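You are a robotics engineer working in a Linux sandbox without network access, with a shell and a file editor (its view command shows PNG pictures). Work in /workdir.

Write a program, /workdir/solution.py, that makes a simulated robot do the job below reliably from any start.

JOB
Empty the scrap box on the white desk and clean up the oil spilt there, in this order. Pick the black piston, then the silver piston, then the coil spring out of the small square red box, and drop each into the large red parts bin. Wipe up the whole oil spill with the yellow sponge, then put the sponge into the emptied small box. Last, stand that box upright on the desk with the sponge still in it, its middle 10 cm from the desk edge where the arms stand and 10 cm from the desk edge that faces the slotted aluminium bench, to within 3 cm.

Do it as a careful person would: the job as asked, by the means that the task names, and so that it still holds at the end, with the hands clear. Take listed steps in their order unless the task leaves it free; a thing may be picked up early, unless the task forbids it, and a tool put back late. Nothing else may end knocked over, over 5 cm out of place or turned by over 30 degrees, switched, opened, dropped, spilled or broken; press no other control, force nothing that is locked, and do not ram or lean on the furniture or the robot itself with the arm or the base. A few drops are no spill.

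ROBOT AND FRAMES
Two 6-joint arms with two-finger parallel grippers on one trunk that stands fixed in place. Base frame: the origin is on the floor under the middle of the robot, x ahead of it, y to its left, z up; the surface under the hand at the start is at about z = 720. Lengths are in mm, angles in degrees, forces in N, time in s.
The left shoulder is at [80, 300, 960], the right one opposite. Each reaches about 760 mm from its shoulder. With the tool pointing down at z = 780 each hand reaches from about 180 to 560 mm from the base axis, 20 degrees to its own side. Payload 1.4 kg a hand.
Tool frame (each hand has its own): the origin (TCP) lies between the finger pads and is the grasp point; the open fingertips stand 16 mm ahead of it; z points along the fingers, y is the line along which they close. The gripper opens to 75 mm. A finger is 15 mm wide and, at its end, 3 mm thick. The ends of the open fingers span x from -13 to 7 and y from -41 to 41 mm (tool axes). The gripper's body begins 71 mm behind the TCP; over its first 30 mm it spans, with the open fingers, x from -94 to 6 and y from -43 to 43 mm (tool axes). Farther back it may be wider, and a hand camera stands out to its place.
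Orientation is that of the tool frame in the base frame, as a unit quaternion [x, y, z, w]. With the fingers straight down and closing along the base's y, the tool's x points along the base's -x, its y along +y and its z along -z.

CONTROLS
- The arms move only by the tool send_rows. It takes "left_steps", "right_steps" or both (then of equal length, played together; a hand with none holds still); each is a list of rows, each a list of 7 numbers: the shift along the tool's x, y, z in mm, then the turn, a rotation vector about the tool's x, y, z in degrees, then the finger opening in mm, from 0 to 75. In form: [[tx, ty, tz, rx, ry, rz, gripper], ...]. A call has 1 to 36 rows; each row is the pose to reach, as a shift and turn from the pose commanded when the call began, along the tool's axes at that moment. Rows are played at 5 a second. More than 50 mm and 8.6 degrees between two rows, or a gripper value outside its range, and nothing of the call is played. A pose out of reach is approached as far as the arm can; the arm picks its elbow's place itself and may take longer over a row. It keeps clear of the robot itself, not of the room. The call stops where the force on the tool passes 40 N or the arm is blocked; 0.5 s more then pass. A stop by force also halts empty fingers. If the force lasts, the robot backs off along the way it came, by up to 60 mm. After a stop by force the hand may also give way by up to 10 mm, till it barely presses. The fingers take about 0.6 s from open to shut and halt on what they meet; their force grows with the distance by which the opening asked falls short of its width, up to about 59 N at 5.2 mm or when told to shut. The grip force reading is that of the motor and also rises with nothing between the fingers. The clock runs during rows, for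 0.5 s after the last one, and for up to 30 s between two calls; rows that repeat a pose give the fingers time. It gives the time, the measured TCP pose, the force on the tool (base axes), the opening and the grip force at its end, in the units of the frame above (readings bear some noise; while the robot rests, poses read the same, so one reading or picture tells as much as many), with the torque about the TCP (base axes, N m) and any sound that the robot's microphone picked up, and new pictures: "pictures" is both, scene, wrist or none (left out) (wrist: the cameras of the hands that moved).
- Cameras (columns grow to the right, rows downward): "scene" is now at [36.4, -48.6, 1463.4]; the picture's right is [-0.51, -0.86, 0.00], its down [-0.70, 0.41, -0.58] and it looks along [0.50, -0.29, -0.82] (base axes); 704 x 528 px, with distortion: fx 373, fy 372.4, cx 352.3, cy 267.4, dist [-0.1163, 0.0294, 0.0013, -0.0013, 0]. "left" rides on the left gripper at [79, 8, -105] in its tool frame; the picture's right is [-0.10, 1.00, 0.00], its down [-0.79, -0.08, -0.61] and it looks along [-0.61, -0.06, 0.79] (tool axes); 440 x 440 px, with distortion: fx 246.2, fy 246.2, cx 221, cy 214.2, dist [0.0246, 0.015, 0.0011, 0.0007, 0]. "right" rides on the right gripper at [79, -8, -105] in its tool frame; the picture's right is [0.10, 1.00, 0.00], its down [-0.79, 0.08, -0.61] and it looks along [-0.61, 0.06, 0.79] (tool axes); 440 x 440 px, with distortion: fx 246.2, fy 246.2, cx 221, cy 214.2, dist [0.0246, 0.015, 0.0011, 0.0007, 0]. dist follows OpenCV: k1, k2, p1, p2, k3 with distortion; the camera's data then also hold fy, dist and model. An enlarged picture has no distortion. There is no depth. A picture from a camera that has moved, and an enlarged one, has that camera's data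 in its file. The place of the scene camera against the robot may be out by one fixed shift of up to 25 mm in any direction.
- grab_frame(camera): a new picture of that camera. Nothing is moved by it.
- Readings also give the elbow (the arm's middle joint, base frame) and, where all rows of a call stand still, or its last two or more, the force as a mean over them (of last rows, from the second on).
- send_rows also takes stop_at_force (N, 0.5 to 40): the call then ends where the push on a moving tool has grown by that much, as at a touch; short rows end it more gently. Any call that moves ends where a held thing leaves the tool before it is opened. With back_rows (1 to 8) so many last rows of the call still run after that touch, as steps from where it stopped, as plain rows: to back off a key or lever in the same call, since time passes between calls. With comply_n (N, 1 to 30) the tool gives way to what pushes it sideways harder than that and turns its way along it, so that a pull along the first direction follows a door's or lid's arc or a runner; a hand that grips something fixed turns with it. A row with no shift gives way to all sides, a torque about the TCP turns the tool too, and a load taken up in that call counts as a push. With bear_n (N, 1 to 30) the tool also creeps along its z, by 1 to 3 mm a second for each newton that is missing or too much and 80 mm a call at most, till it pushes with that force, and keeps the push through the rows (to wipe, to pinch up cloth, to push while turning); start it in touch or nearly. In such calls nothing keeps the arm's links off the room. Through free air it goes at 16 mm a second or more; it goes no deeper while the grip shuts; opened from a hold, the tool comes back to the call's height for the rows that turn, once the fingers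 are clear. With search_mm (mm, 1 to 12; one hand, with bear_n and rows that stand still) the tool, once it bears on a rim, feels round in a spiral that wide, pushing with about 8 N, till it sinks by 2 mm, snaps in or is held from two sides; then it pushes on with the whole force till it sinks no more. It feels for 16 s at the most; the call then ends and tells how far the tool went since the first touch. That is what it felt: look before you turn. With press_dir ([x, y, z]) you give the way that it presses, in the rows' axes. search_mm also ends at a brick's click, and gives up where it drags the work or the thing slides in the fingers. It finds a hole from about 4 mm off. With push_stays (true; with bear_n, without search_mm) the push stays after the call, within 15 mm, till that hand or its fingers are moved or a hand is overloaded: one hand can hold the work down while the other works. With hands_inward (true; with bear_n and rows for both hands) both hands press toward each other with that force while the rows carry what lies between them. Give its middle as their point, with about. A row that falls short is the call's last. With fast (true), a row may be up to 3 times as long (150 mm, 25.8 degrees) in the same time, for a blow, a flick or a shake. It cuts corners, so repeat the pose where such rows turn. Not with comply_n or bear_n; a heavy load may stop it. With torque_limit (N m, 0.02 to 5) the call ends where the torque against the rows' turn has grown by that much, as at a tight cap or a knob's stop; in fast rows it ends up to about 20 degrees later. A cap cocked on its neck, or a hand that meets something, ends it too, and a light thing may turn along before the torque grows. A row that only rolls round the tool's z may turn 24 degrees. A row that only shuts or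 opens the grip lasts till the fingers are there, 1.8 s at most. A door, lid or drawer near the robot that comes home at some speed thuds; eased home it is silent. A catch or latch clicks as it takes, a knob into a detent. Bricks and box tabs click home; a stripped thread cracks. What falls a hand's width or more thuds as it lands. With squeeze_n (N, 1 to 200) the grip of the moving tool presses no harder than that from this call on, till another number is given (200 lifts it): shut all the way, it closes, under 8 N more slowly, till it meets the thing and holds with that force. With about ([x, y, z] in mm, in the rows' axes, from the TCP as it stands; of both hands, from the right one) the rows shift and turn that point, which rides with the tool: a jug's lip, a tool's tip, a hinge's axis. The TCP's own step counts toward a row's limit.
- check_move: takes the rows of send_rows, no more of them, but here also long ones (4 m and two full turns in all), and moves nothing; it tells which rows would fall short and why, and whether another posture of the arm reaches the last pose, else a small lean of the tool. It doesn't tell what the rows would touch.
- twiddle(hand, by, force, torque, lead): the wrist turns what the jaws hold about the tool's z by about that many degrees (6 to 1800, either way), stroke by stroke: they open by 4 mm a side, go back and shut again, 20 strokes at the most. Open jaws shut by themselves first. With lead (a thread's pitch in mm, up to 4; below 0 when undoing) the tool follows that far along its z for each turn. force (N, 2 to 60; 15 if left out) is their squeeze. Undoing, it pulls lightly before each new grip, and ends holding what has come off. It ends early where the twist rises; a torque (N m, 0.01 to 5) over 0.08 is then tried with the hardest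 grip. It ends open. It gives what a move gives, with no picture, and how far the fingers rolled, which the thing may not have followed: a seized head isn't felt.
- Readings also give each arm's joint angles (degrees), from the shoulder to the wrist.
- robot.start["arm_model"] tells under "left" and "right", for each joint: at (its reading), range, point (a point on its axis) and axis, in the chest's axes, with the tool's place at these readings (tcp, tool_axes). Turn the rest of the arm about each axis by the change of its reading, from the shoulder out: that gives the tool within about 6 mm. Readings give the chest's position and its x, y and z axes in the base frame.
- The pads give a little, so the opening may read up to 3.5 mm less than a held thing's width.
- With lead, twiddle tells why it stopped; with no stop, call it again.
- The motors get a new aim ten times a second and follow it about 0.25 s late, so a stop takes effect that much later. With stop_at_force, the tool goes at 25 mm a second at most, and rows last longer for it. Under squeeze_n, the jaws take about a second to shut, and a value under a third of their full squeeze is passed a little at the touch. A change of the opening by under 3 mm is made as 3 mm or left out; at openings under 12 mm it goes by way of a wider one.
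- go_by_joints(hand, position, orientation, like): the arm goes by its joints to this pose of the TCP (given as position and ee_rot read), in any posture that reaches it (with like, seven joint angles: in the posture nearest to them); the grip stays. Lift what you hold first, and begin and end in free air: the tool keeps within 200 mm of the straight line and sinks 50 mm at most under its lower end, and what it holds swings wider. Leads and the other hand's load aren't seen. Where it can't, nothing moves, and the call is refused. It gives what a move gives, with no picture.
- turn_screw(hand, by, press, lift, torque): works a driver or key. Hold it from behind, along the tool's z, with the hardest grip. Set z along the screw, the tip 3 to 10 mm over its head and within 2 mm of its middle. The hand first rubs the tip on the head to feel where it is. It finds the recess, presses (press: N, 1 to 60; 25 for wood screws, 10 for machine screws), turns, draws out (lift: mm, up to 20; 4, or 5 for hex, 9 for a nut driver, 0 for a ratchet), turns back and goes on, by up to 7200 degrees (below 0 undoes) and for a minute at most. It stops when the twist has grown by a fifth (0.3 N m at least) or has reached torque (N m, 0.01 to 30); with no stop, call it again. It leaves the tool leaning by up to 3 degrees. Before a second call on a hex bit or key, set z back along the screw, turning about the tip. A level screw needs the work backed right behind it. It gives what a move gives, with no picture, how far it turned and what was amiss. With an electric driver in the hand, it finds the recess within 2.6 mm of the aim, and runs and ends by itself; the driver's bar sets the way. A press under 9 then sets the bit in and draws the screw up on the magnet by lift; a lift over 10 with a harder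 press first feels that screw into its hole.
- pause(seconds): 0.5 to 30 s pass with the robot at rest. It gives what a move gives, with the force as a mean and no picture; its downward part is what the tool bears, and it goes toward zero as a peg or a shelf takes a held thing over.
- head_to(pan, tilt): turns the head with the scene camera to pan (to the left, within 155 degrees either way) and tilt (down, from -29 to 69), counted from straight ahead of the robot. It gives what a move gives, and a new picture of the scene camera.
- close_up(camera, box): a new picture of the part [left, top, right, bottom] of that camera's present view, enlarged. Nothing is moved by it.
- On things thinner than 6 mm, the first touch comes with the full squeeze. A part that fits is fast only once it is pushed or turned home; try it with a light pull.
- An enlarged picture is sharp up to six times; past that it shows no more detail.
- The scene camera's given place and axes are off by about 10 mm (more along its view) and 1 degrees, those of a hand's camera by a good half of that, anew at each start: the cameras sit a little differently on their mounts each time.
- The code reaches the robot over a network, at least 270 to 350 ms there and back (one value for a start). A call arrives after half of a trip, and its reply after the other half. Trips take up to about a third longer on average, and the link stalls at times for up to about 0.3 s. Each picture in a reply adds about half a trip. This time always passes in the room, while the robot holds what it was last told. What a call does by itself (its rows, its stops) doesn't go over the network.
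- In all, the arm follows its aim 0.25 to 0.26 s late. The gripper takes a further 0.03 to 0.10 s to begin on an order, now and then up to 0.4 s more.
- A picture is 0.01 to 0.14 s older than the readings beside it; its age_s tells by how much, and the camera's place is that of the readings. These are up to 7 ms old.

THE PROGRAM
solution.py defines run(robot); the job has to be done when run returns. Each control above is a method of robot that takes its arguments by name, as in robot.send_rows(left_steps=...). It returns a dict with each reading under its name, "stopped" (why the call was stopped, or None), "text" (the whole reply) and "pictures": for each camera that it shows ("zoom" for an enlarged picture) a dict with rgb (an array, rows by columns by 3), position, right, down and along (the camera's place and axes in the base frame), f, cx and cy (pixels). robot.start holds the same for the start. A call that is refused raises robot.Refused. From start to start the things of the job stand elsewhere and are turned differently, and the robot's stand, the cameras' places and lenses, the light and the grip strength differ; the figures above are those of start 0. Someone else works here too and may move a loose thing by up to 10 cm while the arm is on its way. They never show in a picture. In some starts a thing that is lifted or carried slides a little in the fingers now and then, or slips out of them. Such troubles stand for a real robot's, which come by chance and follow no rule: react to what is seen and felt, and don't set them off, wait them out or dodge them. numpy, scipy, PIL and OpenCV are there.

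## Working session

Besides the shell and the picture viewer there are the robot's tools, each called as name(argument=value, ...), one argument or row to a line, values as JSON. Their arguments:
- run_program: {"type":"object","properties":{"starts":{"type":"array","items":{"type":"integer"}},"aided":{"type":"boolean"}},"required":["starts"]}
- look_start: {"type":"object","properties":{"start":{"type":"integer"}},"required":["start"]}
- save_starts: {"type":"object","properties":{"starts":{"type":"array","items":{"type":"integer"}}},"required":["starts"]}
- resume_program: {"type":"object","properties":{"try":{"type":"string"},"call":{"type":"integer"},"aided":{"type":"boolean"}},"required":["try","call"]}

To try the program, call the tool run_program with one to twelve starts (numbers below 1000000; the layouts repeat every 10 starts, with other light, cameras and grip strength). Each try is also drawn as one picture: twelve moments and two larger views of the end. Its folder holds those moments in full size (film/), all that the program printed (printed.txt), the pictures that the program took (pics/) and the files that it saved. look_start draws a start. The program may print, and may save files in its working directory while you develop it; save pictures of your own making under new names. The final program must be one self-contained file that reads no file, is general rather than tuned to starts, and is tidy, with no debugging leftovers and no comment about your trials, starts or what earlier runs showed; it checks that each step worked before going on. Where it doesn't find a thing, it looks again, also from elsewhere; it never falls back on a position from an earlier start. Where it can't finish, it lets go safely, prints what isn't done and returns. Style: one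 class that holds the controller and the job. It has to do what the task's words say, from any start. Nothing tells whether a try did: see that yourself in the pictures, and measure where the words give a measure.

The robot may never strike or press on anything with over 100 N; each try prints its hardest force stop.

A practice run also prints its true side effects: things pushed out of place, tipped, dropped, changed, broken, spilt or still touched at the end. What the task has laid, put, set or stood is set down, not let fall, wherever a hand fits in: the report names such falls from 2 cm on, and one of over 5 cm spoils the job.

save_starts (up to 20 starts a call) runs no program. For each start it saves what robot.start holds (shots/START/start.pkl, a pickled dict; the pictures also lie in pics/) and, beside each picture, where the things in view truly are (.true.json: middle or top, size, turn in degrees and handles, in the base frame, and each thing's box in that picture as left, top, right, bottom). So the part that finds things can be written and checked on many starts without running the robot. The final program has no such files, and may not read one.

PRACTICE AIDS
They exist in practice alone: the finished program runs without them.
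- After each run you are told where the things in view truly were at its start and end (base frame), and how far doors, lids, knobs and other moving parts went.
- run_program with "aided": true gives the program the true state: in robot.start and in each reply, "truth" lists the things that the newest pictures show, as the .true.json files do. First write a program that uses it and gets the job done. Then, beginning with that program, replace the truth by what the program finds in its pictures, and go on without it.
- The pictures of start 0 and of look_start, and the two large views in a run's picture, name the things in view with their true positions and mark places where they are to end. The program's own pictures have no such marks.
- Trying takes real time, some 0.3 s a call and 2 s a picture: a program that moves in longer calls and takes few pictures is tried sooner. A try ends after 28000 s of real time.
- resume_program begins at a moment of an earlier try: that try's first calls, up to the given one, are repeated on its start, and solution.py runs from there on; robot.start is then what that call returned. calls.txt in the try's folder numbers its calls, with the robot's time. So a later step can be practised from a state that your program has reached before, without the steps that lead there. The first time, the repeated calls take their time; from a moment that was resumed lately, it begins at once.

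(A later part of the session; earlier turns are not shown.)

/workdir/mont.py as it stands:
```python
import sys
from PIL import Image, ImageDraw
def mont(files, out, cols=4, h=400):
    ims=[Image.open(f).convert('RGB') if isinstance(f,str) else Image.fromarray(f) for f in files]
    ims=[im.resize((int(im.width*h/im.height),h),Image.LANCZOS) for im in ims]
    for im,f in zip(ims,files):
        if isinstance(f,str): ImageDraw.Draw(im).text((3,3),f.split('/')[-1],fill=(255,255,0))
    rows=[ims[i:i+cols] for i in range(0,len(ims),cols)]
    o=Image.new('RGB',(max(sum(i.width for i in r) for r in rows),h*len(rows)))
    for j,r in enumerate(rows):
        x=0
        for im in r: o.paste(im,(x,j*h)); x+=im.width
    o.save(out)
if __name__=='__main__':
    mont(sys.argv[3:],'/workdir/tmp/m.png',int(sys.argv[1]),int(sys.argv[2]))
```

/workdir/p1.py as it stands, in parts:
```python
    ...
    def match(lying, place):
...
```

run_program(
  starts=[0,2,3,4],
  aided=true,
)

```text
start 0: the program ran to its end; ended at 326 s after 127 calls; force stops 0; side effects: none; picture: runs/008_start0/film.png
truly, at the start (base frame, mm): large piston middle [439.0, -233.0, 735.0], turned 163.0 degrees; parts bin middle [630.0, -118.0, 784.0], turned 93.0 degrees; small piston middle [398.0, -255.0, 735.0], turned 163.0 degrees; coil spring middle [429.0, -265.0, 732.0], turned 163.0 degrees; sponge middle [320.0, -170.0, 731.0]; reject box middle [419.0, -244.0, 740.0], turned 163.0 degrees; white desk top [520.0, -150.0, 720.0], turned -180.0 degrees; cap pusher middle [655.0, 417.0, 840.0], slid to 0.0 (shut 0.0, open 74.0); space bar middle [551.0, -520.0, 744.0], slid to -0.0 (shut 0.0, open 2.0); network cable middle [535.0, -78.0, 727.0]; hex bolt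 middle [612.0, -143.0, 729.0], turned 102.0 degrees; hex bolt middle [609.0, -93.0, 730.0], turned 169.0 degrees; hex bolt middle [655.0, -141.0, 729.0], turned -32.0 degrees; laptop middle [569.0, -545.0, 736.0], turned -93.0 degrees; hex bolt middle [652.0, -91.0, 730.0], turned 35.0 degrees; hex bolt middle [696.0, -139.0, 729.0], turned -166.0 degrees
truly, at the end (base frame, mm): parts bin middle [630.0, -118.0, 784.0], turned 93.0 degrees; small piston middle [728.0, -85.0, 732.0], turned 110.0 degrees; coil spring middle [725.0, -130.0, 733.0], turned -54.0 degrees; sponge middle [366.0, -69.0, 735.0]; reject box middle [365.0, -68.0, 740.0], turned 156.0 degrees; white desk top [520.0, -150.0, 720.0], turned -180.0 degrees; cap pusher middle [655.0, 417.0, 840.0], slid to 0.0 (shut 0.0, open 74.0); space bar middle [551.0, -520.0, 744.0], slid to -0.0 (shut 0.0, open 2.0); sticky note middle [476.0, -659.0, 744.0], turned -89.0 degrees; laptop middle [569.0, -545.0, 736.0], turned -93.0 degrees; large piston middle [788.0, 268.0, 828.0], turned -180.0 degrees; small piston middle [788.0, 242.0, 828.0], turned -180.0 degrees; escape key middle [654.0, -403.0, 744.0], slid to -0.0 (shut 0.0, open 2.0); large piston middle [814.0, 268.0, 828.0], turned -180.0 degrees; enter key middle [585.0, -649.0, 744.0], slid to -0.0 (shut 0.0, open 2.0); small piston middle [814.0, 242.0, 828.0], turned -180.0 degrees
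truly, parts that move: cap pusher slides from 0 (shut) to 74 (open) mm: 0 at the start, 0 to 0 on the way, 0 at the end; space bar slides from 0 (shut) to 2 (open) mm: -0 at the start, -0 to -0 on the way, -0 at the end; escape key slides from 0 (shut) to 2 (open) mm: -0 at the start, -0 to -0 on the way, -0 at the end; enter key slides from 0 (shut) to 2 (open) mm: -0 at the start, -0 to -0 on the way, -0 at the end; laptop lid turns from 0 (shut) to 130 (open) degrees: 112 at the start, 112 to 112 on the way, 112 at the end
The job is done.

start 2: the program ran to its end; ended at 415 s after 157 calls; force stops 0; side effects: none; picture: runs/008_start2/film.png
truly, at the start (base frame, mm): large piston middle [436.0, -215.0, 735.0], turned -144.0 degrees; parts bin middle [640.0, -61.0, 783.0], turned 22.0 degrees; small piston middle [429.0, -261.0, 735.0], turned -144.0 degrees; coil spring middle [456.0, -241.0, 732.0], turned -144.0 degrees; sponge middle [370.0, -170.0, 731.0]; reject box middle [433.0, -237.0, 740.0], turned -144.0 degrees; white desk top [570.0, -150.0, 720.0], turned 180.0 degrees; barrel tray middle [430.0, 670.0, 805.0], turned 180.0 degrees; hex bolt middle [639.0, 5.0, 729.0], turned -128.0 degrees; large piston middle [838.0, 268.0, 828.0], turned 180.0 degrees; small piston middle [838.0, 242.0, 828.0], turned 180.0 degrees; network cable middle [587.0, -77.0, 727.0]
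truly, at the end (base frame, mm): parts bin middle [640.0, -61.0, 783.0], turned 22.0 degrees; coil spring middle [705.0, -95.0, 732.0], turned -102.0 degrees; sponge middle [411.0, -71.0, 735.0]; reject box middle [412.0, -72.0, 740.0], turned -159.0 degrees; white desk top [570.0, -150.0, 720.0], turned 180.0 degrees; space bar middle [601.0, -520.0, 744.0], slid to -0.0 (shut 0.0, open 2.0); sticky note middle [525.0, -659.0, 744.0], turned -89.0 degrees; hex bolt middle [639.0, 5.0, 729.0], turned -128.0 degrees; laptop middle [619.0, -545.0, 736.0], turned -93.0 degrees; large piston middle [838.0, 268.0, 828.0], turned 180.0 degrees; small piston middle [838.0, 242.0, 828.0], turned 180.0 degrees
truly, parts that move: space bar slides from 0 (shut) to 2 (open) mm: -0 at the start, -0 to -0 on the way, -0 at the end; escape key slides from 0 (shut) to 2 (open) mm: -0 at the start, -0 to -0 on the way, -0 at the end; enter key slides from 0 (shut) to 2 (open) mm: -0 at the start, -0 to -0 on the way, -0 at the end; laptop lid turns from 0 (shut) to 130 (open) degrees: 112 at the start, 112 to 112 on the way, 112 at the end
The job is done.

start 3: the program ran to its end; ended at 260 s after 110 calls; force stops 0; side effects: reject box was dropped, not set down; picture: runs/008_start3/film.png
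truly, at the start (base frame, mm): large piston middle [509.0, -269.0, 735.0], turned -102.0 degrees; parts bin middle [762.0, -130.0, 782.0], turned 14.0 degrees; small piston middle [534.0, -308.0, 735.0], turned -102.0 degrees; coil spring middle [541.0, -276.0, 732.0], turned -102.0 degrees; sponge middle [420.0, -220.0, 731.0]; reject box middle [521.0, -288.0, 740.0], turned -102.0 degrees; white desk top [620.0, -200.0, 720.0], turned -180.0 degrees; wide-bore barrel middle [424.0, 564.0, 816.0], turned 116.0 degrees; narrow-bore barrel middle [480.0, 564.0, 816.0], turned 79.0 degrees; wide-bore barrel middle [424.0, 620.0, 816.0], turned 5.0 degrees; wide-bore barrel middle [536.0, 564.0, 816.0], turned 42.0 degrees; narrow-bore barrel middle [480.0, 620.0, 816.0], turned -32.0 degrees; barrel tray middle [480.0, 620.0, 805.0], turned -180.0 degrees
truly, at the end (base frame, mm): parts bin middle [763.0, -130.0, 782.0], turned 14.0 degrees; sponge middle [420.0, -220.0, 731.0]; reject box middle [755.0, -181.0, 754.0], turned 22.0 degrees; white desk top [620.0, -200.0, 720.0], turned -180.0 degrees; air shut-off valve middle [203.0, 545.0, 911.0], turned to 90.0 degrees (shut 0.0, open 90.0); wide-bore barrel middle [424.0, 564.0, 816.0], turned 116.0 degrees; narrow-bore barrel middle [480.0, 564.0, 816.0], turned 79.0 degrees; wide-bore barrel middle [424.0, 620.0, 816.0], turned 5.0 degrees; wide-bore barrel middle [536.0, 564.0, 816.0], turned 42.0 degrees; narrow-bore barrel middle [480.0, 620.0, 816.0], turned -32.0 degrees; barrel tray middle [480.0, 620.0, 805.0], turned -180.0 degrees; space bar middle [651.0, -570.0, 744.0], slid to -0.0 (shut 0.0, open 2.0)
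truly, parts that move: space bar slides from 0 (shut) to 2 (open) mm: -0 at the start, -0 to -0 on the way, -0 at the end; escape key slides from 0 (shut) to 2 (open) mm: -0 at the start, -0 to -0 on the way, -0 at the end; air shut-off valve turns from 0 (shut) to 90 (open) degrees: 90 at the start, 90 to 90 on the way, 90 at the end
Stopped, as the parts bin and the small box are not both in sight. Not done: wipe up the oil; put the sponge into the small box; stand the small box at the desk's corner.

start 4: the program ran to its end; ended at 317 s after 118 calls; force stops 0; side effects: reject box is still touched; picture: runs/008_start4/film.png
truly, at the start (base frame, mm): large piston middle [348.0, -223.0, 735.0], turned -173.0 degrees; parts bin middle [622.0, -133.0, 784.0], turned -141.0 degrees; small piston middle [319.0, -260.0, 735.0], turned -173.0 degrees; coil spring middle [352.0, -256.0, 732.0], turned -173.0 degrees; sponge middle [320.0, -170.0, 731.0]; reject box middle [334.0, -241.0, 740.0], turned -173.0 degrees; white desk top [520.0, -150.0, 720.0], turned 180.0 degrees; wide-bore barrel middle [324.0, 614.0, 816.0], turned 116.0 degrees; narrow-bore barrel middle [380.0, 614.0, 816.0], turned 79.0 degrees; wide-bore barrel middle [436.0, 614.0, 816.0], turned 42.0 degrees; cap pusher middle [655.0, 417.0, 840.0], slid to 0.0 (shut 0.0, open 74.0); wide-bore barrel middle [324.0, 670.0, 816.0], turned 5.0 degrees; narrow-bore barrel middle [380.0, 670.0, 816.0], turned -32.0 degrees; barrel tray middle [380.0, 670.0, 805.0], turned 180.0 degrees; network cable middle [536.0, -78.0, 727.0]
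truly, at the end (base frame, mm): large piston middle [690.0, -171.0, 735.0], turned 158.0 degrees; parts bin middle [622.0, -133.0, 784.0], turned -141.0 degrees; small piston middle [673.0, -221.0, 730.0], turned -31.0 degrees; coil spring middle [679.0, -139.0, 733.0], turned -120.0 degrees; sponge middle [298.0, -421.0, 947.0]; reject box middle [301.0, -421.0, 952.0], turned 156.0 degrees; white desk top [520.0, -150.0, 720.0], turned 180.0 degrees; space bar middle [551.0, -520.0, 744.0], slid to -0.0 (shut 0.0, open 2.0); sticky note middle [475.0, -659.0, 744.0], turned -89.0 degrees; laptop middle [569.0, -545.0, 736.0], turned -93.0 degrees; wide-bore barrel middle [436.0, 614.0, 816.0], turned 42.0 degrees; escape key middle [654.0, -404.0, 744.0], slid to -0.0 (shut 0.0, open 2.0); cap pusher middle [655.0, 417.0, 840.0], slid to 0.0 (shut 0.0, open 74.0); enter key middle [584.0, -650.0, 744.0], slid to -0.0 (shut 0.0, open 2.0); barrel tray middle [380.0, 670.0, 805.0], turned 180.0 degrees
truly, parts that move: cap pusher slides from 0 (shut) to 74 (open) mm: 0 at the start, 0 to 0 on the way, 0 at the end; space bar slides from 0 (shut) to 2 (open) mm: -0 at the start, -0 to -0 on the way, -0 at the end; escape key slides from 0 (shut) to 2 (open) mm: -0 at the start, -0 to -0 on the way, -0 at the end; enter key slides from 0 (shut) to 2 (open) mm: -0 at the start, -0 to -0 on the way, -0 at the end; laptop lid turns from 0 (shut) to 130 (open) degrees: 112 at the start, 112 to 112 on the way, 112 at the end
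Stopped, as the sponge doesn't go into the small box. Not done: put the sponge into the small box; stand the small box at the desk's corner.
```

```bash
cd /workdir && cat > lg.sh <<'EOF'
#!/bin/bash
# lg.sh run from to : condensed log between calls
awk -v a=$2 -v b=$3 '/^  #/{n=substr($1,2)+0} n>=a && n<=b' runs/$1/log.txt | grep -v -e "^fit_block" -e "^refine" -e "^locate" -e "^parts_in_box" -e "^over_bin" -e "^fingertip" | sed -e 's/send_rows//' -e 's/  */ /g' | cut -c1-${4:-150}
EOF
chmod +x lg.sh; ./lg.sh 008_start3 56 100
```

```text
 #56 [9] t=132.3 p=[750.3, -124.9, 851.4] F=[-6.2, -2.7, 0.6] w=6.6/21.1 
 TRUTH small piston [ 765. -130. 826. 0. 62.] -175.0
 move to [ 751.8 -123.9 862.6 13.5 65. 0. ] err [ -1.5 -1. -10.2 -0.4 -1. 0.3] True
 #57 close_up scene [167, 139, 565, 437]
bin_stays() -> True
 #58 [2] t=134.2 p=[750.8, -124.6, 853.7] F=[-7.9, -1.9, 1.4] w=34.6/0.1 
 TRUTH large piston [ 751. -128. 731. 0. 109.] -75.0
 TRUTH small piston [ 708. -137. 730. 0. 103.] -61.0
 #59 [10] t=137.0 p=[751.0, -123.5, 895.0] F=[-1.1, -0.5, -2.8] w=34.6/0.1 
 move to [ 750.8 -124.6 900. 13.3 64.3 0.3] err [ 0.2 1.1 -4. 0. 0. 0. ] True
drop_into_bin() -> True
scrap_part(silver piston) -> None
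 #60 [22] t=142.6 p=[542.2, -267.8, 807.6] F=[-11.0, -0.4, 0.1] w=34.6/0.0 
 move to [ 543.3 -268.6 804. 2.3 0. 0. ] err [-1.1 0.8 4.6 -0.1 0.3 -0.2] True
look_at([ 523.4 -281.4 720. 80.5], 58, 0) -> None
 #61 close_up right [118, 11, 327, 220]
see_box True [ 527.3 -286.9 720. 80.1] rise 1.6 slant [0.2 3.4 0. ]
look_into_box(0) -> <view>
match_part -> (coil spring, False, [ 547.3 -274.4 724. 0. ], 0.80, 0.79)
find_part(coil spring, 0) -> ((coil spring, False, [ 547.3 -274.4 724. 0. ], 0.80, 0.79), (), True)
plan_pinch((coil spring, False, [ 547.3 -274.4 724. 0. ], 0.80, 0.79), ()) -> ([ 545. -272.4 745.7 -102. 0. 14. ], 23.00)
 #62 [2] t=145.3 p=[545.3, -267.9, 809.5] F=[2.5, 1.1, 1.2] w=22.8/0.1 
 #63 [28] t=152.0 p=[543.9, -272.5, 789.3] F=[5.6, -1.7, -1.1] w=22.8/0.1 
 move to [ 545. -272.4 792. -102. 0. 14. ] err [-1.1 -0.1 -1.1 0.3 -0. -0.3] True
 #64 close_up right [86, 91, 282, 287]
see_box True [ 521.2 -286.2 720. 80.1] rise -4.5 slant [1.7 4.5 0.1]
 #65 [7] t=154.8 p=[539.9, -272.2, 795.6] F=[4.7, -0.4, -1.8] w=22.8/0.0 
 move to [ 538.9 -271.6 792. -101.9 0. 14. ] err [ 1. -0.6 -0.9 -0.3 -0.3 0.1] True
 #66 close_up right [80, 91, 277, 288]
see_box True [ 520.8 -286.2 720. 80.1] rise -5.1 slant [1.8 5. 0.1]
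 #67 [9] t=158.0 p=[540.5, -271.6, 769.7] F=[-0.2, 0.4, 2.1] w=22.8/0.0 
 move to [ 538.5 -271.6 761.7 -101.9 0. 14. ] err [ 2. 0. 3. 0.1 -0. 0.7] True
 #68 [7] t=160.2 p=[537.8, -272.9, 767.2] F=[-4.4, -0.6, 1.4] w=22.8/0.1 
 move to [ 538.5 -271.6 761.7 -101.9 0. 14. ] err [-0.7 -1.3 0.5 -0. 0.2 -0.3] True
 #69 close_up right [70, 94, 307, 330]
see_box True [ 521.2 -287.4 720. 80. ] rise -3.8 slant [2. 4.5 0.1]
 #70 [7] t=163.1 p=[540.8, -272.1, 765.7] F=[-4.2, 0.5, 1.1] w=22.8/0.2 
 move to [ 538.9 -272.9 761.7 -102.1 0. 14. ] err [ 1.9 0.8 0.2 0.1 -0.1 0.2] True
 #71 [7] t=165.3 p=[537.9, -274.0, 763.8] F=[2.1, 0.3, -1.5] w=22.8/0.1 
 move to [ 538.9 -272.9 761.7 -102.1 0. 14. ] err [-1. -1.1 -1.7 -0.3 0.2 -0.1] True
 #72 [7] t=167.5 p=[539.1, -273.0, 765.3] F=[0.2, -0.1, -1.9] w=22.8/0.1 
 move to [ 538.9 -272.9 761.7 -102.1 0. 14. ] err [ 0.2 -0.1 -0.2 0.2 -0. 0.1] True
home_in([ 545. -272.4 745.7 -102. 0. 14. ], [ 527.3 -286.9 720. 80.1], fn, (46.33, 16)) -> [ 538.9 -272.9 745.7 -102.1 0. 14. ]
 #73 [9] t=170.1 p=[547.4, -273.0, 764.0] F=[-4.4, 1.1, 6.5] w=22.8/0.1 
 TRUTH coil spring [ 549. -275. 732. 0. 0.] -103.0
 TRUTH reject box [ 529. -287. 740. -103. 0.] -103.0
 move to [ 538.9 -272.9 745.7 -102.1 0. 14. ] err [ 8.5 -0.1 14.5 -0. -0.5 2.2] True
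 #74 [9] t=172.7 p=[549.6, -271.5, 762.8] F=[-2.9, -1.1, 9.9] w=22.8/0.0 
 TRUTH coil spring [ 551. -275. 732. 0. 0.] -103.0
 TRUTH reject box [ 531. -286. 740. -103. 0.] -103.0
 move to [ 538.9 -272.9 745.7 -102.1 0. 14. ] err [10.7 1.4 13.3 -0.3 -0.7 2.3] True
 #75 [9] t=175.3 p=[551.5, -273.5, 761.7] F=[-3.0, 0.4, 12.7] w=22.8/0.0 
 TRUTH coil spring [ 554. -274. 732. 0. 0.] -103.0
 TRUTH reject box [ 534. -286. 740. -103. 0.] -103.0
 move to [ 538.9 -272.9 745.7 -102.1 0. 14. ] err [12.6 -0.6 12.2 -0.6 -1.4 2.4] True
settle([ 538.9 -272.9 745.7 -102.1 0. 14. ]) -> False
 #76 [2] t=177.4 p=[541.7, -272.9, 743.6] F=[-0.8, 0.3, 6.8] w=0.0/30.5 
 TRUTH coil spring [ 573. -278. 732. 0. 0.] -106.0
 TRUTH reject box [ 549. -287. 740. -107. 0.] -107.0
 #77 [2] t=178.8 p=[547.8, -273.2, 747.3] F=[1.8, 0.6, 6.2] w=22.4/0.1 
 TRUTH coil spring [ 575. -277. 732. 0. 0.] -107.0
 TRUTH reject box [ 544. -284. 740. -107. 0.] -107.0
take_hold(coil spring, [ 547.3 -274.4 724. 0. ], <(36, 3)>) -> False
 #78 [11] t=181.8 p=[529.8, -272.7, 792.3] F=[-0.4, 0.0, -2.5] w=23.1/0.1 
 TRUTH coil spring [ 559. -278. 732. 0. 0.] -110.0
 TRUTH reject box [ 528. -286. 740. -107. 0.] -107.0
 move to [ 547.8 -273.2 808. -102.5 -1.2 15.4] err [-18. 0.5 -19.5 0.8 2.1 -4.8] True
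pick_part((coil spring, False, [ 547.3 -274.4 724. 0. ], 0.80, 0.79), (), True) -> False
 #79 [28] t=188.8 p=[539.4, -275.6, 805.3] F=[-6.5, -0.3, 0.2] w=23.1/0.1 
 move to [ 541.2 -274.9 804. 1.6 0. 0. ] err [-1.8 -0.7 -2.5 -0.1 -0.8 -0.3] True
look_at([ 521.2 -287.4 720. 80. ], 58, 0) -> None
 #80 close_up right [119, 15, 331, 228]
see_box True [ 532.6 -284.1 720. 75.4] rise 2.2 slant [0.2 3.9 0. ]
 #81 close_up right [128, 36, 330, 238]
see_box True [ 532.5 -284.4 720. 75.5] rise 2.3 slant [-0.2 4. -0. ]
look_into_box(0) -> <view>
match_part -> (coil spring, False, [ 562.5 -275.4 724. 0. ], 0.80, 0.77)
find_part(coil spring, 0) -> ((coil spring, False, [ 562.5 -275.4 724. 0. ], 0.80, 0.77), (), True)
plan_pinch((coil spring, False, [ 562.5 -275.4 724. 0. ], 0.80, 0.77), ()) -> ([ 562.8 -273.9 746. -102.2 0. 0. ], 28.00)
 #82 [2] t=192.0 p=[539.7, -275.6, 805.3] F=[0.2, -0.8, 1.4] w=28.0/0.1 
 #83 [26] t=198.3 p=[559.8, -274.0, 785.3] F=[3.4, -0.3, -0.8] w=28.0/0.0 
 move to [ 562.8 -273.9 792. -102.2 0. 0. ] err [-3. -0.1 -4.4 0.2 0.5 -0.7] True
 #84 [7] t=200.5 p=[563.5, -274.7, 789.6] F=[-0.7, 0.4, -1.6] w=28.0/0.1 
 move to [ 562.8 -273.9 792. -102.2 0. 0. ] err [ 0.7 -0.8 -0.1 -0.2 0.2 0. ] True
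 #85 close_up right [86, 80, 278, 272]
see_box True [ 527.9 -287.9 720. 75.1] rise -0.7 slant [1.1 3.9 0. ]
 #86 [7] t=203.3 p=[558.9, -276.1, 792.6] F=[6.2, -0.3, -0.7] w=28.0/0.0 
 move to [ 558.3 -277.6 792. -102.6 0. 0. ] err [ 0.6 1.5 -0.1 -0. -0.1 0.3] True
 #87 close_up right [88, 85, 277, 274]
see_box True [ 528. -286.7 720. 75.1] rise -1.1 slant [1.2 4.1 0. ]
 #88 [9] t=206.5 p=[558.5, -276.4, 765.7] F=[-5.3, -0.6, 3.9] w=28.0/0.0 
 move to [ 558.4 -276.5 762. -102.6 0. 0. ] err [ 0.1 0.1 2.6 0.1 -0.1 0.4] True
 #89 [7] t=208.7 p=[557.3, -276.0, 761.7] F=[-6.0, -0.9, 0.7] w=28.0/0.1 
 move to [ 558.4 -276.5 762. -102.6 0. 0. ] err [-1.1 0.5 -1.4 -0.2 0. -0.2] True
 #90 [7] t=210.9 p=[559.7, -278.5, 766.6] F=[-5.8, 1.2, -0.2] w=28.0/0.0 
 move to [ 558.4 -276.5 762. -102.6 0. 0. ] err [ 1.3 -2. 3.5 0.2 0.2 -0. ] True
 #91 close_up right [57, 79, 287, 309]
see_box True [ 527.1 -288.4 720. 75.2] rise 0.3 slant [1.7 4.2 0.1]
 #92 [7] t=213.7 p=[561.0, -277.8, 765.2] F=[2.5, -0.8, -0.6] w=28.0/0.0 
 move to [ 557.5 -278. 762. -102.5 0. 0. ] err [ 3.5 0.2 3.5 0.2 -0.1 0.3] True
 #93 [7] t=216.0 p=[554.7, -279.4, 755.2] F=[1.3, -0.8, -1.1] w=28.0/0.1 
 move to [ 557.5 -278. 762. -102.5 0. 0. ] err [-2.8 -1.4 -6.5 -0.3 0.4 -0.2] True
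 #94 [7] t=218.2 p=[555.7, -277.7, 759.6] F=[0.7, -0.8, -1.4] w=28.0/0.1 
 move to [ 557.5 -278. 762. -102.5 0. 0. ] err [-1.8 0.3 -2.1 0.3 0.1 -0.4] True
home_in([ 562.8 -273.9 746. -102.2 0. 0. ], [ 532.5 -284.4 720. 75.5], fn, (46.00, 16)) -> [ 557.5 -278. 746. -102.5 0. 0. ]
 #95 [9] t=220.8 p=[554.7, -278.1, 746.7] F=[-4.0, -1.2, 0.9] w=28.0/0.0 
 move to [ 557.5 -278. 746. -102.5 0. 0. ] err [-2.8 -0.1 1. -0.3 0.1 -0.2] True
 #96 [7] t=223.0 p=[557.3, -278.5, 744.7] F=[-5.0, 0.7, 1.4] w=28.0/0.2 
 move to [ 557.5 -278. 746. -102.5 0. 0. ] err [-0.2 -0.5 -1. 0.1 -0.3 -0.2] True
 #97 [2] t=229.0 p=[557.9, -277.7, 745.1] F=[-2.8, 0.5, 1.7] w=17.5/20.3 
 TRUTH coil spring [ 557. -278. 732. 0. 0.] -112.0
 TRUTH reject box [ 526. -287. 740. -105. 0.] -105.0
take_hold(coil spring, [ 562.5 -275.4 724. 0. ], <(36, 3)>) -> True
 #98 [11] t=232.0 p=[556.3, -278.4, 802.5] F=[2.3, -0.1, -2.6] w=17.1/22.8 
 TRUTH coil spring [ 555. -278. 788. 0. 0.] -114.0
 TRUTH reject box [ 524. -287. 795. -105. 1.] -105.0
 move to [ 557.9 -277.7 808. -102.2 -0.3 -0.2] err [-1.6 -0.7 -5.2 -0.2 0. -0.2] True
pick_part((coil spring, False, [ 562.5 -275.4 724. 0. ], 0.80, 0.77), (), True) -> True
plan_drop() -> [ 756.2 -143.4 862.6 13.5 65. 0. ]
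 #99 [36] t=241.2 p=[752.0, -143.0, 896.8] F=[-5.6, -0.6, -0.6] w=17.1/22.2 
 TRUTH coil spring [ 765. -148. 872. 0. 62.] -12.0
 TRUTH reject box [ 772. -174. 889. 12. 62.] 12.0
 #100 [4] t=242.8 p=[757.1, -144.4, 901.4] F=[-8.3, -1.1, -0.2] w=17.1/22.4 
 TRUTH coil spring [ 771. -149. 876. 0. 64.] -13.0
 TRUTH reject box [ 777. -175. 894. 12. 64.] 12.0
 move to [ 756.2 -143.4 900. 13.5 65. 0. ] err [ 0.9 -1. 1.7 0.1 0.1 0.1] True
```

```bash
cd /workdir && ./lg.sh 008_start4 70 113 140 | grep -v "^ move to"; ls runs/008_start4/*.jpg | tail -14 | xargs -n1 basename | tr '\n' ' '
```

```text
 #70 close_up scene [269, 262, 416, 372]
look_for_oil() -> None
box_near_oil() -> False
 #71 [2] t=176.9 p=[299.2, -418.8, 956.6] F=[3.4, -1.2, 1.1] w=56.3/0.0 
 #72 [17] t=181.6 p=[313.5, -168.2, 790.8] F=[-2.5, -2.0, 0.8] w=56.3/0.0 
 #73 close_up right [128, 10, 333, 215]
sight_sponge() -> [ 322.7 -167.7 721.9 3.3]
 #74 [7] t=184.5 p=[319.7, -167.3, 795.9] F=[0.3, 2.3, -1.4] w=56.3/0.2 
 #75 [7] t=186.7 p=[317.2, -167.4, 795.5] F=[2.3, 1.6, -0.7] w=56.3/0.2 
 #76 [9] t=189.4 p=[316.1, -168.5, 762.6] F=[-0.6, 0.4, 1.0] w=56.3/0.1 
 #77 close_up right [116, 29, 347, 260]
sight_sponge() -> [ 322.3 -168.7 722. 3. ]
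home_in([ 313.6 -168.4 742.4 2.9 24. 0. ], [ 319.4 -168.1 720. 2.9], fn, (55, 24)) -> [ 316.5 -169. 744.4 3. 24. 0. ]
 #78 [9] t=192.9 p=[316.6, -169.5, 739.1] F=[0.1, 1.7, 2.7] w=56.3/0.1 
 TRUTH reject box [ 337. -247. 740. -171. 0.] -171.0
 #79 [2] t=194.4 p=[316.5, -169.6, 738.6] F=[-1.7, -0.2, 3.5] w=18.5/7.1 
take_hold(sponge, [ 322.3 -168.7 722. 3. ], <(24, 3)>) -> True
 #80 [8] t=197.1 p=[317.6, -170.1, 756.6] F=[-0.2, 0.3, -2.2] w=18.5/7.4 
 TRUTH sponge [ 321. -171. 746. 0. 0.] 
pick_sponge() -> True
plan_strokes() -> ((<(2, 6)>, <(2, 6)>, <(2, 6)>, <(2, 6)>), [])
 #81 [18] t=202.5 p=[413.5, -67.8, 756.6] F=[-2.9, -3.4, 1.3] w=18.5/6.9 
 TRUTH sponge [417. -73. 746. 0. 0.] 
 #82 [28] t=207.6 p=[350.0, -105.0, 741.3] F=[0.8, 0.2, 1.0] w=18.5/7.1 ['stopped in row 20 (right hand): the held thing left the tool; the 
 TRUTH sponge [ 352. -110. 733. 0. 0.] 
wipe((<(2, 6)>, <(2, 6)>, <(2, 6)>, <(2, 6)>)) -> False
free_spots() -> <(43, 2)>
plan_set_down(<(43, 2)>, [ 380. -480.]) -> [ 357.4 -478.3 742. -61.3 24.2 0.3]
 #83 [29] t=214.6 p=[358.8, -473.4, 750.8] F=[-1.5, 2.6, 0.9] w=18.5/7.2 
 TRUTH sponge [ 360. -471. 740. 0. 0.] 
 #84 close_up scene [130, 112, 608, 471]
survey() -> <view>
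 #85 close_up scene [269, 262, 416, 372]
look_for_oil() -> None
box_near_oil() -> False
plan_strokes() -> ((<(2, 6)>, <(2, 6)>, <(2, 6)>, <(2, 6)>), [])
 #86 [30] t=223.7 p=[420.9, -75.3, 756.6] F=[-3.8, -2.9, 1.1] w=18.5/6.7 
 TRUTH sponge [424. -78. 746. 0. 0.] 
 #87 [24] t=228.8 p=[405.0, -80.8, 739.5] F=[0.3, -0.1, 0.8] w=18.5/7.5 ['stopped in row 18 (right hand): the held thing left the tool; the 
 TRUTH sponge [408. -85. 731. 0. 0.] 
wipe((<(2, 6)>, <(2, 6)>, <(2, 6)>, <(2, 6)>)) -> False
free_spots() -> <(22, 2)>
plan_set_down(<(22, 2)>, [ 380. -480.]) -> [ 337.3 -578.4 742. -60.2 24.2 0.3]
 #88 [34] t=236.9 p=[335.8, -575.5, 758.5] F=[-0.9, 3.8, 1.2] w=18.5/7.1 
 TRUTH sponge [ 338. -572. 746. 0. 0.] 
 #89 close_up scene [130, 112, 608, 471]
survey() -> <view>
 #90 close_up scene [269, 262, 416, 372]
look_for_oil() -> None
box_near_oil() -> False
plan_strokes() -> ((<(2, 6)>, <(2, 6)>), [])
 #91 [32] t=246.7 p=[439.6, -117.0, 755.1] F=[-4.4, -2.5, 0.7] w=18.5/7.3 
 TRUTH sponge [ 442. -120. 745. 0. 0.] 
 #92 [27] t=251.7 p=[377.0, -146.9, 740.3] F=[0.8, -0.2, 0.4] w=18.5/7.1 ['stopped in row 19 (right hand): the held thing left the tool; the
 TRUTH sponge [ 379. -152. 733. 0. 0.] 
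wipe((<(2, 6)>, <(2, 6)>)) -> False
free_spots() -> <(27, 2)>
plan_set_down(<(27, 2)>, [ 380. -480.]) -> [ 357.2 -458.5 742. -58.5 24.2 0.3]
 #93 [27] t=258.4 p=[359.4, -454.0, 753.1] F=[0.4, 0.7, 1.8] w=18.5/6.9 
 TRUTH sponge [ 361. -453. 743. 0. 0.] 
 #94 close_up scene [130, 112, 608, 471]
survey() -> <view>
 #95 close_up scene [269, 262, 416, 372]
look_for_oil() -> None
box_near_oil() -> False
plan_strokes() -> ((<(2, 6)>), [])
 #96 [27] t=266.8 p=[439.1, -115.3, 756.7] F=[-6.5, -5.3, 2.3] w=18.5/7.2 
 TRUTH sponge [ 442. -120. 747. 0. 0.] 
 #97 [19] t=271.6 p=[436.7, -116.7, 751.9] F=[0.8, 0.7, -1.8] w=18.5/6.9 
 TRUTH sponge [ 439. -121. 742. 0. 0.] 
wipe((<(2, 6)>)) -> True
free_spots() -> <(45, 2)>
plan_set_down(<(45, 2)>, [ 380. -480.]) -> [ 337.2 -558.5 742. -58.1 24.2 0.3]
 #98 [32] t=279.4 p=[335.6, -556.2, 758.1] F=[-2.3, 2.8, 2.3] w=18.5/6.9 
 TRUTH sponge [ 338. -553. 746. 0. 0.] 
 #99 close_up scene [130, 112, 608, 471]
survey() -> <view>
 #100 close_up scene [269, 262, 416, 372]
look_for_oil() -> None
wipe_up() -> None
 #101 [25] t=287.1 p=[330.5, -247.9, 787.7] F=[0.6, 0.3, 1.9] w=18.5/6.8 
 TRUTH sponge [ 334. -249. 778. 0. 0.] 
 #102 [7] t=289.4 p=[329.8, -246.0, 788.1] F=[-0.1, -1.2, -2.8] w=18.5/6.9 
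 TRUTH sponge [ 333. -247. 778. 0. 0.] 
 #103 [7] t=291.7 p=[332.4, -246.4, 791.3] F=[1.5, 0.8, -2.4] w=18.5/6.7 
 TRUTH sponge [ 335. -247. 782. 0. 0.] 
 #104 [7] t=293.9 p=[332.8, -247.0, 789.7] F=[-0.4, 0.3, 2.8] w=18.5/6.8 
 TRUTH sponge [ 336. -247. 780. 0. 0.] 
 #105 close_up right [125, 22, 335, 232]
see_box True [ 339.3 -246.1 720. 9.2] rise 2.1 slant [-2.3 -0. 0. ]
 #106 [7] t=296.8 p=[332.9, -247.4, 791.9] F=[2.9, -0.4, -2.5] w=18.5/6.6 
 TRUTH sponge [ 336. -249. 782. 0. 0.] 
 #107 [10] t=299.6 p=[333.8, -248.9, 748.9] F=[0.6, 0.6, 1.3] w=18.5/6.7 
 TRUTH sponge [ 337. -249. 740. 0. 0.] 
 #108 close_up right [105, 56, 354, 305]
see_box True [ 339.6 -246.1 720. 9.3] rise 2.4 slant [-2.1 0.3 0. ]
home_in([ 331.1 -246.8 746. 9.3 24.2 0.3], [ 336.7 -245.3 720. 9.3], fn, (48, 6)) -> [ 334. -247.6 746. 9.3 24.2 0.3]
 #109 [8] t=302.7 p=[334.8, -246.9, 743.1] F=[-0.5, -0.6, 3.0] w=18.5/7.7 
 TRUTH sponge [ 339. -248. 736. 0. 0.] 
 #110 [2] t=304.1 p=[333.5, -246.5, 741.8] F=[0.5, -0.5, 2.1] w=45.1/0.0 
 #111 [11] t=307.2 p=[333.2, -246.5, 797.9] F=[1.1, 0.3, -3.5] w=45.1/0.1 
 TRUTH sponge [ 335. -249. 791. 0. 0.] 
 TRUTH reject box [ 337. -248. 795. -171. 1.] -171.0
lower_into_box() -> None
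 #112 [15] t=311.5 p=[299.2, -419.8, 956.0] F=[-3.2, 3.3, -2.9] w=45.1/0.0 
 TRUTH sponge [ 298. -421. 947. 0. 0.] 
 TRUTH reject box [ 301. -421. 951. 156. 12.] 156.0
 #113 close_up scene [130, 112, 608, 471]
sponge_in_box(<view>) -> False
survey() -> <view>
sponge_in_box(<view>) -> False
pick_sponge() -> False
v089.jpg v090.jpg v094.jpg v095.jpg v099.jpg v100.jpg v105.jpg v108.jpg v113.jpg v114.jpg v115.jpg v116.jpg v117.jpg v118.jpg 
```

```bash
cd /workdir && cat > errs.py <<'EOF'
import sys,re,glob,numpy as np
np.set_printoptions(suppress=True, precision=1, linewidth=200)
for d in sys.argv[1:]:
    E=[];last=None
    for l in open(f'{d}/log.txt'):
        m=re.match(r' move to \[(.*)\] err \[(.*)\] True',l)
        if m:
            g=np.array(m[1].split(),float); e=np.array(m[2].split(),float)
            if last is not None: E.append([np.linalg.norm((g-last)[:3]),*e[:3]])
            last=g+e
    E=np.array(E); out=d
    for lo,hi in((0,10),(10,70),(70,999)):
        s=E[(E[:,0]>=lo)&(E[:,0]<hi),1:]
        if len(s): out+=f' | n={len(s)} med {np.median(abs(s),0)} p90 {np.percentile(abs(s),90,0)}'
    print(out)
EOF
python3 errs.py runs/008_start*; grep -c "stopped in" runs/008_start*/log.txt; ./lg.sh 008_start0 100 127 120 | grep -v "^ move to"; grep -e "^pick_part" -e "^drop_into" -e "^wipe" -e "^pick_" -e "^set_down" runs/008_start2/log.txt | sed 's/(.*->/ /' | tr '\n' ';'
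```

```text
runs/008_start0 | n=20 med [0.9 0.5 0.7] p90 [1.3 1.2 1.9] | n=26 med [0.7 0.6 0.8] p90 [1.9 1.2 2.5] | n=24 med [1.1 0.4 0.8] p90 [1.8 2.1 3.2]
runs/008_start2 | n=31 med [1.  0.7 0.7] p90 [3.5 1.2 1.9] | n=27 med [0.9 0.5 0.8] p90 [1.7 1.3 2.3] | n=33 med [0.8 0.6 1. ] p90 [1.5 1.6 3. ]
runs/008_start3 | n=26 med [0.9 0.7 0.7] p90 [1.9 1.5 3. ] | n=25 med [1.5 0.7 3. ] p90 [ 9.8  1.4 12.9] | n=10 med [1.  0.6 2.5] p90 [2.2 1.2 6.8]
runs/008_start4 | n=13 med [1.3 0.4 0.9] p90 [1.7 0.8 2. ] | n=17 med [1.  0.4 0.8] p90 [1.7 1.4 1.2] | n=27 med [0.9 0.8 1.9] p90 [2.2 2.5 6.4]
runs/008_start0/log.txt:1
runs/008_start2/log.txt:0
runs/008_start3/log.txt:0
runs/008_start4/log.txt:3
 #100 [17] t=264.3 p=[418.3, -238.9, 794.3] F=[0.2, -0.1, 1.4] w=18.2/7.1 
 TRUTH sponge [ 421. -243. 780. 0. 0.] 
 #101 close_up right [127, 23, 348, 244]
see_box True [ 423. -242.3 720. 75.4] rise -1.5 slant [0.8 3.6 0. ]
 #102 [8] t=267.4 p=[417.1, -241.0, 794.6] F=[2.4, 0.4, -1.3] w=18.2/7.2 
 TRUTH sponge [ 420. -245. 780. 0. 0.] 
 #103 [10] t=270.2 p=[415.2, -241.1, 753.5] F=[0.0, -0.7, 1.6] w=18.2/7.6 
 TRUTH sponge [ 419. -246. 739. 0. 0.] 
 #104 close_up right [104, 53, 370, 319]
see_box True [ 423. -241.5 720. 75.4] rise -1.7 slant [1. 3.2 0. ]
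home_in([ 418.5 -239.1 745.7 -17.5 23.8 -0. ], [ 425.2 -240.7 720. 72.5], fn, (48, 6)) -> [ 416.2 -240.3 745.7 -14.6 23.
 #105 [8] t=273.3 p=[417.5, -240.4, 747.8] F=[-2.9, -1.0, 2.1] w=18.2/7.4 
 TRUTH sponge [ 421. -245. 736. 0. 0.] 
 TRUTH reject box [ 421. -244. 740. 164. 0.] 164.0
 #106 [2] t=274.7 p=[418.0, -240.7, 747.9] F=[-3.8, -0.7, 2.3] w=46.0/0.1 
 #107 [10] t=277.5 p=[417.9, -239.9, 801.7] F=[0.4, -0.7, -2.9] w=46.0/0.0 
lower_into_box() -> None
 #108 [15] t=281.7 p=[300.1, -420.2, 961.7] F=[0.3, 0.2, -1.6] w=46.0/0.0 
 #109 close_up scene [133, 115, 603, 468]
sponge_in_box(<view>) -> True
survey() -> <view>
sponge_in_box(<view>) -> True
pack_sponge() -> None
 #110 [16] t=286.9 p=[454.2, -246.5, 804.7] F=[-4.7, -0.1, 0.7] w=46.0/0.0 
look_at([ 426. -240.3 720. 72.6], 58, 0) -> None
 #111 close_up right [94, 12, 300, 218]
see_box True [ 421.8 -243.7 720. 76. ] rise 3.2 slant [0.9 2.5 0. ]
look_into_box() -> <view>
 #112 [2] t=290.2 p=[454.5, -245.2, 804.7] F=[-2.6, -0.8, 1.8] w=14.1/0.0 
 #113 [14] t=294.2 p=[408.0, -278.3, 785.4] F=[3.9, 0.8, -1.6] w=14.1/0.1 
 #114 close_up right [201, 46, 417, 262]
see_box True [ 424.3 -244.7 720. 75.5] rise 0.4 slant [1. 3.3 0. ]
 #115 [7] t=297.0 p=[409.8, -278.6, 787.9] F=[2.6, 0.1, -1.2] w=14.1/0.0 
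 #116 [8] t=299.4 p=[411.9, -279.4, 766.0] F=[-0.4, 0.9, 1.8] w=14.1/0.0 
 #117 [7] t=301.6 p=[410.7, -277.9, 764.9] F=[0.7, 0.4, 1.6] w=14.1/0.0 
 #118 close_up right [197, 56, 440, 299]
see_box True [ 423.7 -243. 720. 75.7] rise 0.6 slant [1.1 3.3 0. ]
home_in([ 408.7 -277.6 757.2 -14. 16. 0. ], [ 421.8 -243.7 720. 76. ], fn, (32, 8)) -> [ 410.4 -276.8 757.2 -14.3 16. 0.
 #119 [8] t=304.6 p=[409.3, -277.2, 755.5] F=[-1.8, -0.9, 1.5] w=14.1/0.1 
 #120 [2] t=306.0 p=[410.2, -276.7, 755.6] F=[-1.9, 0.1, 1.5] w=2.3/58.5 
take_hold(box, [ 423.7 -243. 720. 75.7], <(24, 3)>) -> True
 #121 [8] t=308.4 p=[408.5, -276.6, 771.2] F=[0.6, 0.0, -3.3] w=2.3/58.6 
 TRUTH sponge [ 420. -245. 750. 0. 0.] 
 TRUTH reject box [ 419. -244. 755. 164. 1.] 164.0
pick_box() -> True
plan_set_down([[363.5 -60.5]], [ 408.5 -276.6]) -> [344.9 -92.6 756.1 -21.7 15.4 -0. ]
 #122 [15] t=312.5 p=[344.0, -95.1, 773.6] F=[-3.0, -2.2, 0.3] w=2.3/58.7 
 TRUTH sponge [362. -75. 752. 0. 0.] 
 TRUTH reject box [361. -73. 756. 157. 1.] 157.0
 #123 [10] t=315.3 p=[346.9, -89.6, 756.1] F=[-1.2, -1.2, 4.4] w=2.3/58.3 
 TRUTH sponge [366. -69. 735. 0. 0.] 
 TRUTH reject box [365. -68. 740. 156. 1.] 156.0
 #124 [2] t=317.1 p=[347.2, -89.6, 756.6] F=[0.4, 1.0, 0.2] w=14.1/0.1 
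 #125 [10] t=320.0 p=[346.5, -90.1, 803.8] F=[0.3, -0.7, -2.2] w=14.1/0.1 
set_down([[363.5 -60.5]]) -> None
 #126 [19] t=324.9 p=[300.2, -420.4, 958.4] F=[-0.8, 1.8, -1.4] w=14.1/0.0 
 #127 close_up scene [133, 115, 603, 468]
sponge_in_box(<view>) -> True
survey() -> <view>
sponge_in_box(<view>) -> True
place_box() -> None
do_job() -> None
pick_part  True;drop_into_bin  True;pick_part  True;drop_into_bin  True;pick_part  True;drop_into_bin  True;pick_sponge  True;wipe  True;wipe  True;wipe  True;wipe  True;wipe  True;wipe_up  None;pick_box  True;set_down  None;
```

View /workdir/runs/008_start2/film.png

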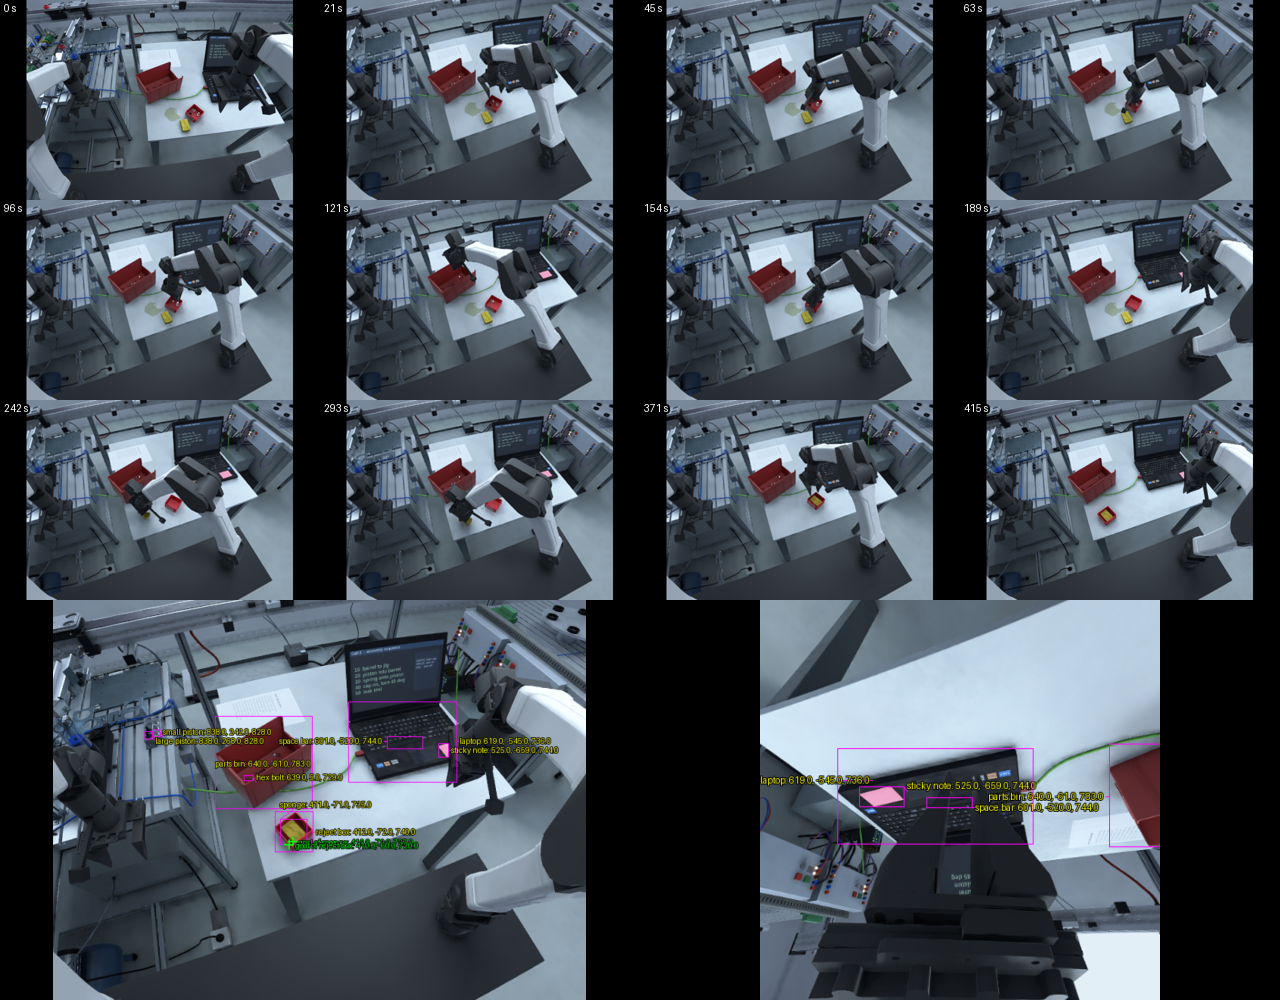

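```bash
cd /workdir && cat > oilpics.sh <<'EOF'
#!/bin/bash
for r in "$@"; do grep -B3 "^look_for_oil" runs/$r/log.txt | grep close_up | awk -v r=$r '{printf "runs/%s/v%03d.jpg ", r, substr($1,2)}'; done
EOF
chmod +x oilpics.sh; python3 mont.py 5 230 $(./oilpics.sh 008_start2 008_start0 008_start4); awk '/^pick_sponge/{p=1} p' runs/008_start2/log.txt | grep -e "^ move" -e plan_strokes -e "TRUTH sp" | head -44 | cut -c1-110
```

```text
plan_strokes() -> ((<(2, 6)>, <(2, 6)>, <(2, 6)>, <(2, 6)>), <(4, 3)>)
   TRUTH sponge [395. -84. 746.   0.   0.] 
 move to [390.7 -73.2 760.7  25.7  23.9  -0. ] err [ 0.   0.2  0.9  0.  -0.2  0.2] True
   TRUTH sponge [396. -87. 743.   0.   0.] 
 move to [390.7 -73.2 760.7  25.7  23.9  -0. ] err [ 1.5 -2.1 -2.  -0.5 -0.2 -0.7] True
   TRUTH sponge [411. -68. 746.   0.   0.] 
 move to [407.7 -57.3 760.7  25.7  23.9  -0. ] err [-0.5  1.1  0.9  0.   0.   0.3] True
   TRUTH sponge [414. -69. 745.   0.   0.] 
 move to [407.7 -57.3 760.7  25.7  23.9  -0. ] err [ 2.5 -0.4  0.7 -0.   0.4 -0.1] True
   TRUTH sponge [429. -58. 746.   0.   0.] 
 move to [428.  -48.3 760.7  25.7  23.9  -0. ] err [-1.8  0.   0.8  0.4 -0.1  0.1] True
   TRUTH sponge [432. -61. 742.   0.   0.] 
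 move to [428.  -48.3 760.7  25.7  23.9  -0. ] err [ 0.7 -1.2 -1.8 -0.5 -0.2 -0.5] True
   TRUTH sponge [449. -46. 746.   0.   0.] 
 move to [448.  -38.7 760.7  25.7  23.9  -0. ] err [-1.2  1.5  0.8  0.1  0.2  0.4] True
   TRUTH sponge [451. -51. 742.   0.   0.] 
 move to [448.  -38.7 760.7  25.7  23.9  -0. ] err [-0.  -1.2 -1.9  0.2 -0.2 -0.3] True
   TRUTH sponge [ 393. -472.  754.    0.    0.] 
 move to [ 385.8 -483.5  767.7   31.2   23.9   -0. ] err [ 0.3  2.2 -1.2  0.1  0.1  0.3] True
plan_strokes() -> ((<(2, 6)>), <(4, 3)>)
   TRUTH sponge [ 416. -148.  746.    0.    0.] 
 move to [ 414.7 -140.3  760.7   34.7   23.9   -0. ] err [-1.5 -0.4 -0.3  0.1 -0.3  0.4] True
   TRUTH sponge [ 419. -149.  746.    0.    0.] 
 move to [ 414.7 -140.3  760.7   34.7   23.9   -0. ] err [ 1.8 -1.1  0.2 -0.  -0.1 -0.2] True
   TRUTH sponge [ 390. -377.  754.    0.    0.] 
 move to [ 385.8 -383.5  767.7   31.2   23.9   -0. ] err [-0.7  0.3 -1.4  0.  -0.   0.1] True
plan_strokes() -> ((<(2, 6)>), <(4, 3)>)
   TRUTH sponge [ 418. -147.  747.    0.    0.] 
 move to [ 415.6 -139.7  760.7   34.7   23.9   -0. ] err [ 0.  -0.8  0.9  0.   0.  -0. ] True
   TRUTH sponge [ 422. -146.  747.    0.    0.] 
 move to [ 415.6 -139.7  760.7   34.7   23.9   -0. ] err [ 3.5  0.9  1.3 -0.1  0.6 -0.2] True
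   TRUTH sponge [389. -56. 752.   0.   0.] 
 move to [386.1 -44.  767.7  38.1  23.9  -0. ] err [-1.9 -0.2  0.3  0.  -0.3  0.1] True
plan_strokes() -> ((<(2, 6)>), <(4, 3)>)
   TRUTH sponge [ 416. -145.  744.    0.    0.] 
 move to [ 415.6 -139.7  760.7   34.7   23.9   -0. ] err [-1.2  0.2 -1.8  0.3 -0.1  0.3] True
   TRUTH sponge [ 420. -146.  746.    0.    0.] 
 move to [ 415.6 -139.7  760.7   34.7   23.9   -0. ] err [ 1.4  0.5  0.4 -0.4  0.2 -0.2] True
   TRUTH sponge [ 391. -434.  755.    0.    0.] 
 move to [ 386.  -443.9  767.7   36.8   23.9   -0. ] err [-0.9  0.6 -1.  -0.1 -0.2  0.1] True
plan_strokes() -> ((), <(13, 3)>)
plan_strokes() -> ((<(2, 6)>), [])
   TRUTH sponge [ 420. -151.  748.    0.    0.] 
 move to [ 418.5 -143.8  760.7   34.6   23.9   -0. ] err [-1.  -0.7  1.3  0.4 -0.1  0.1] True
```

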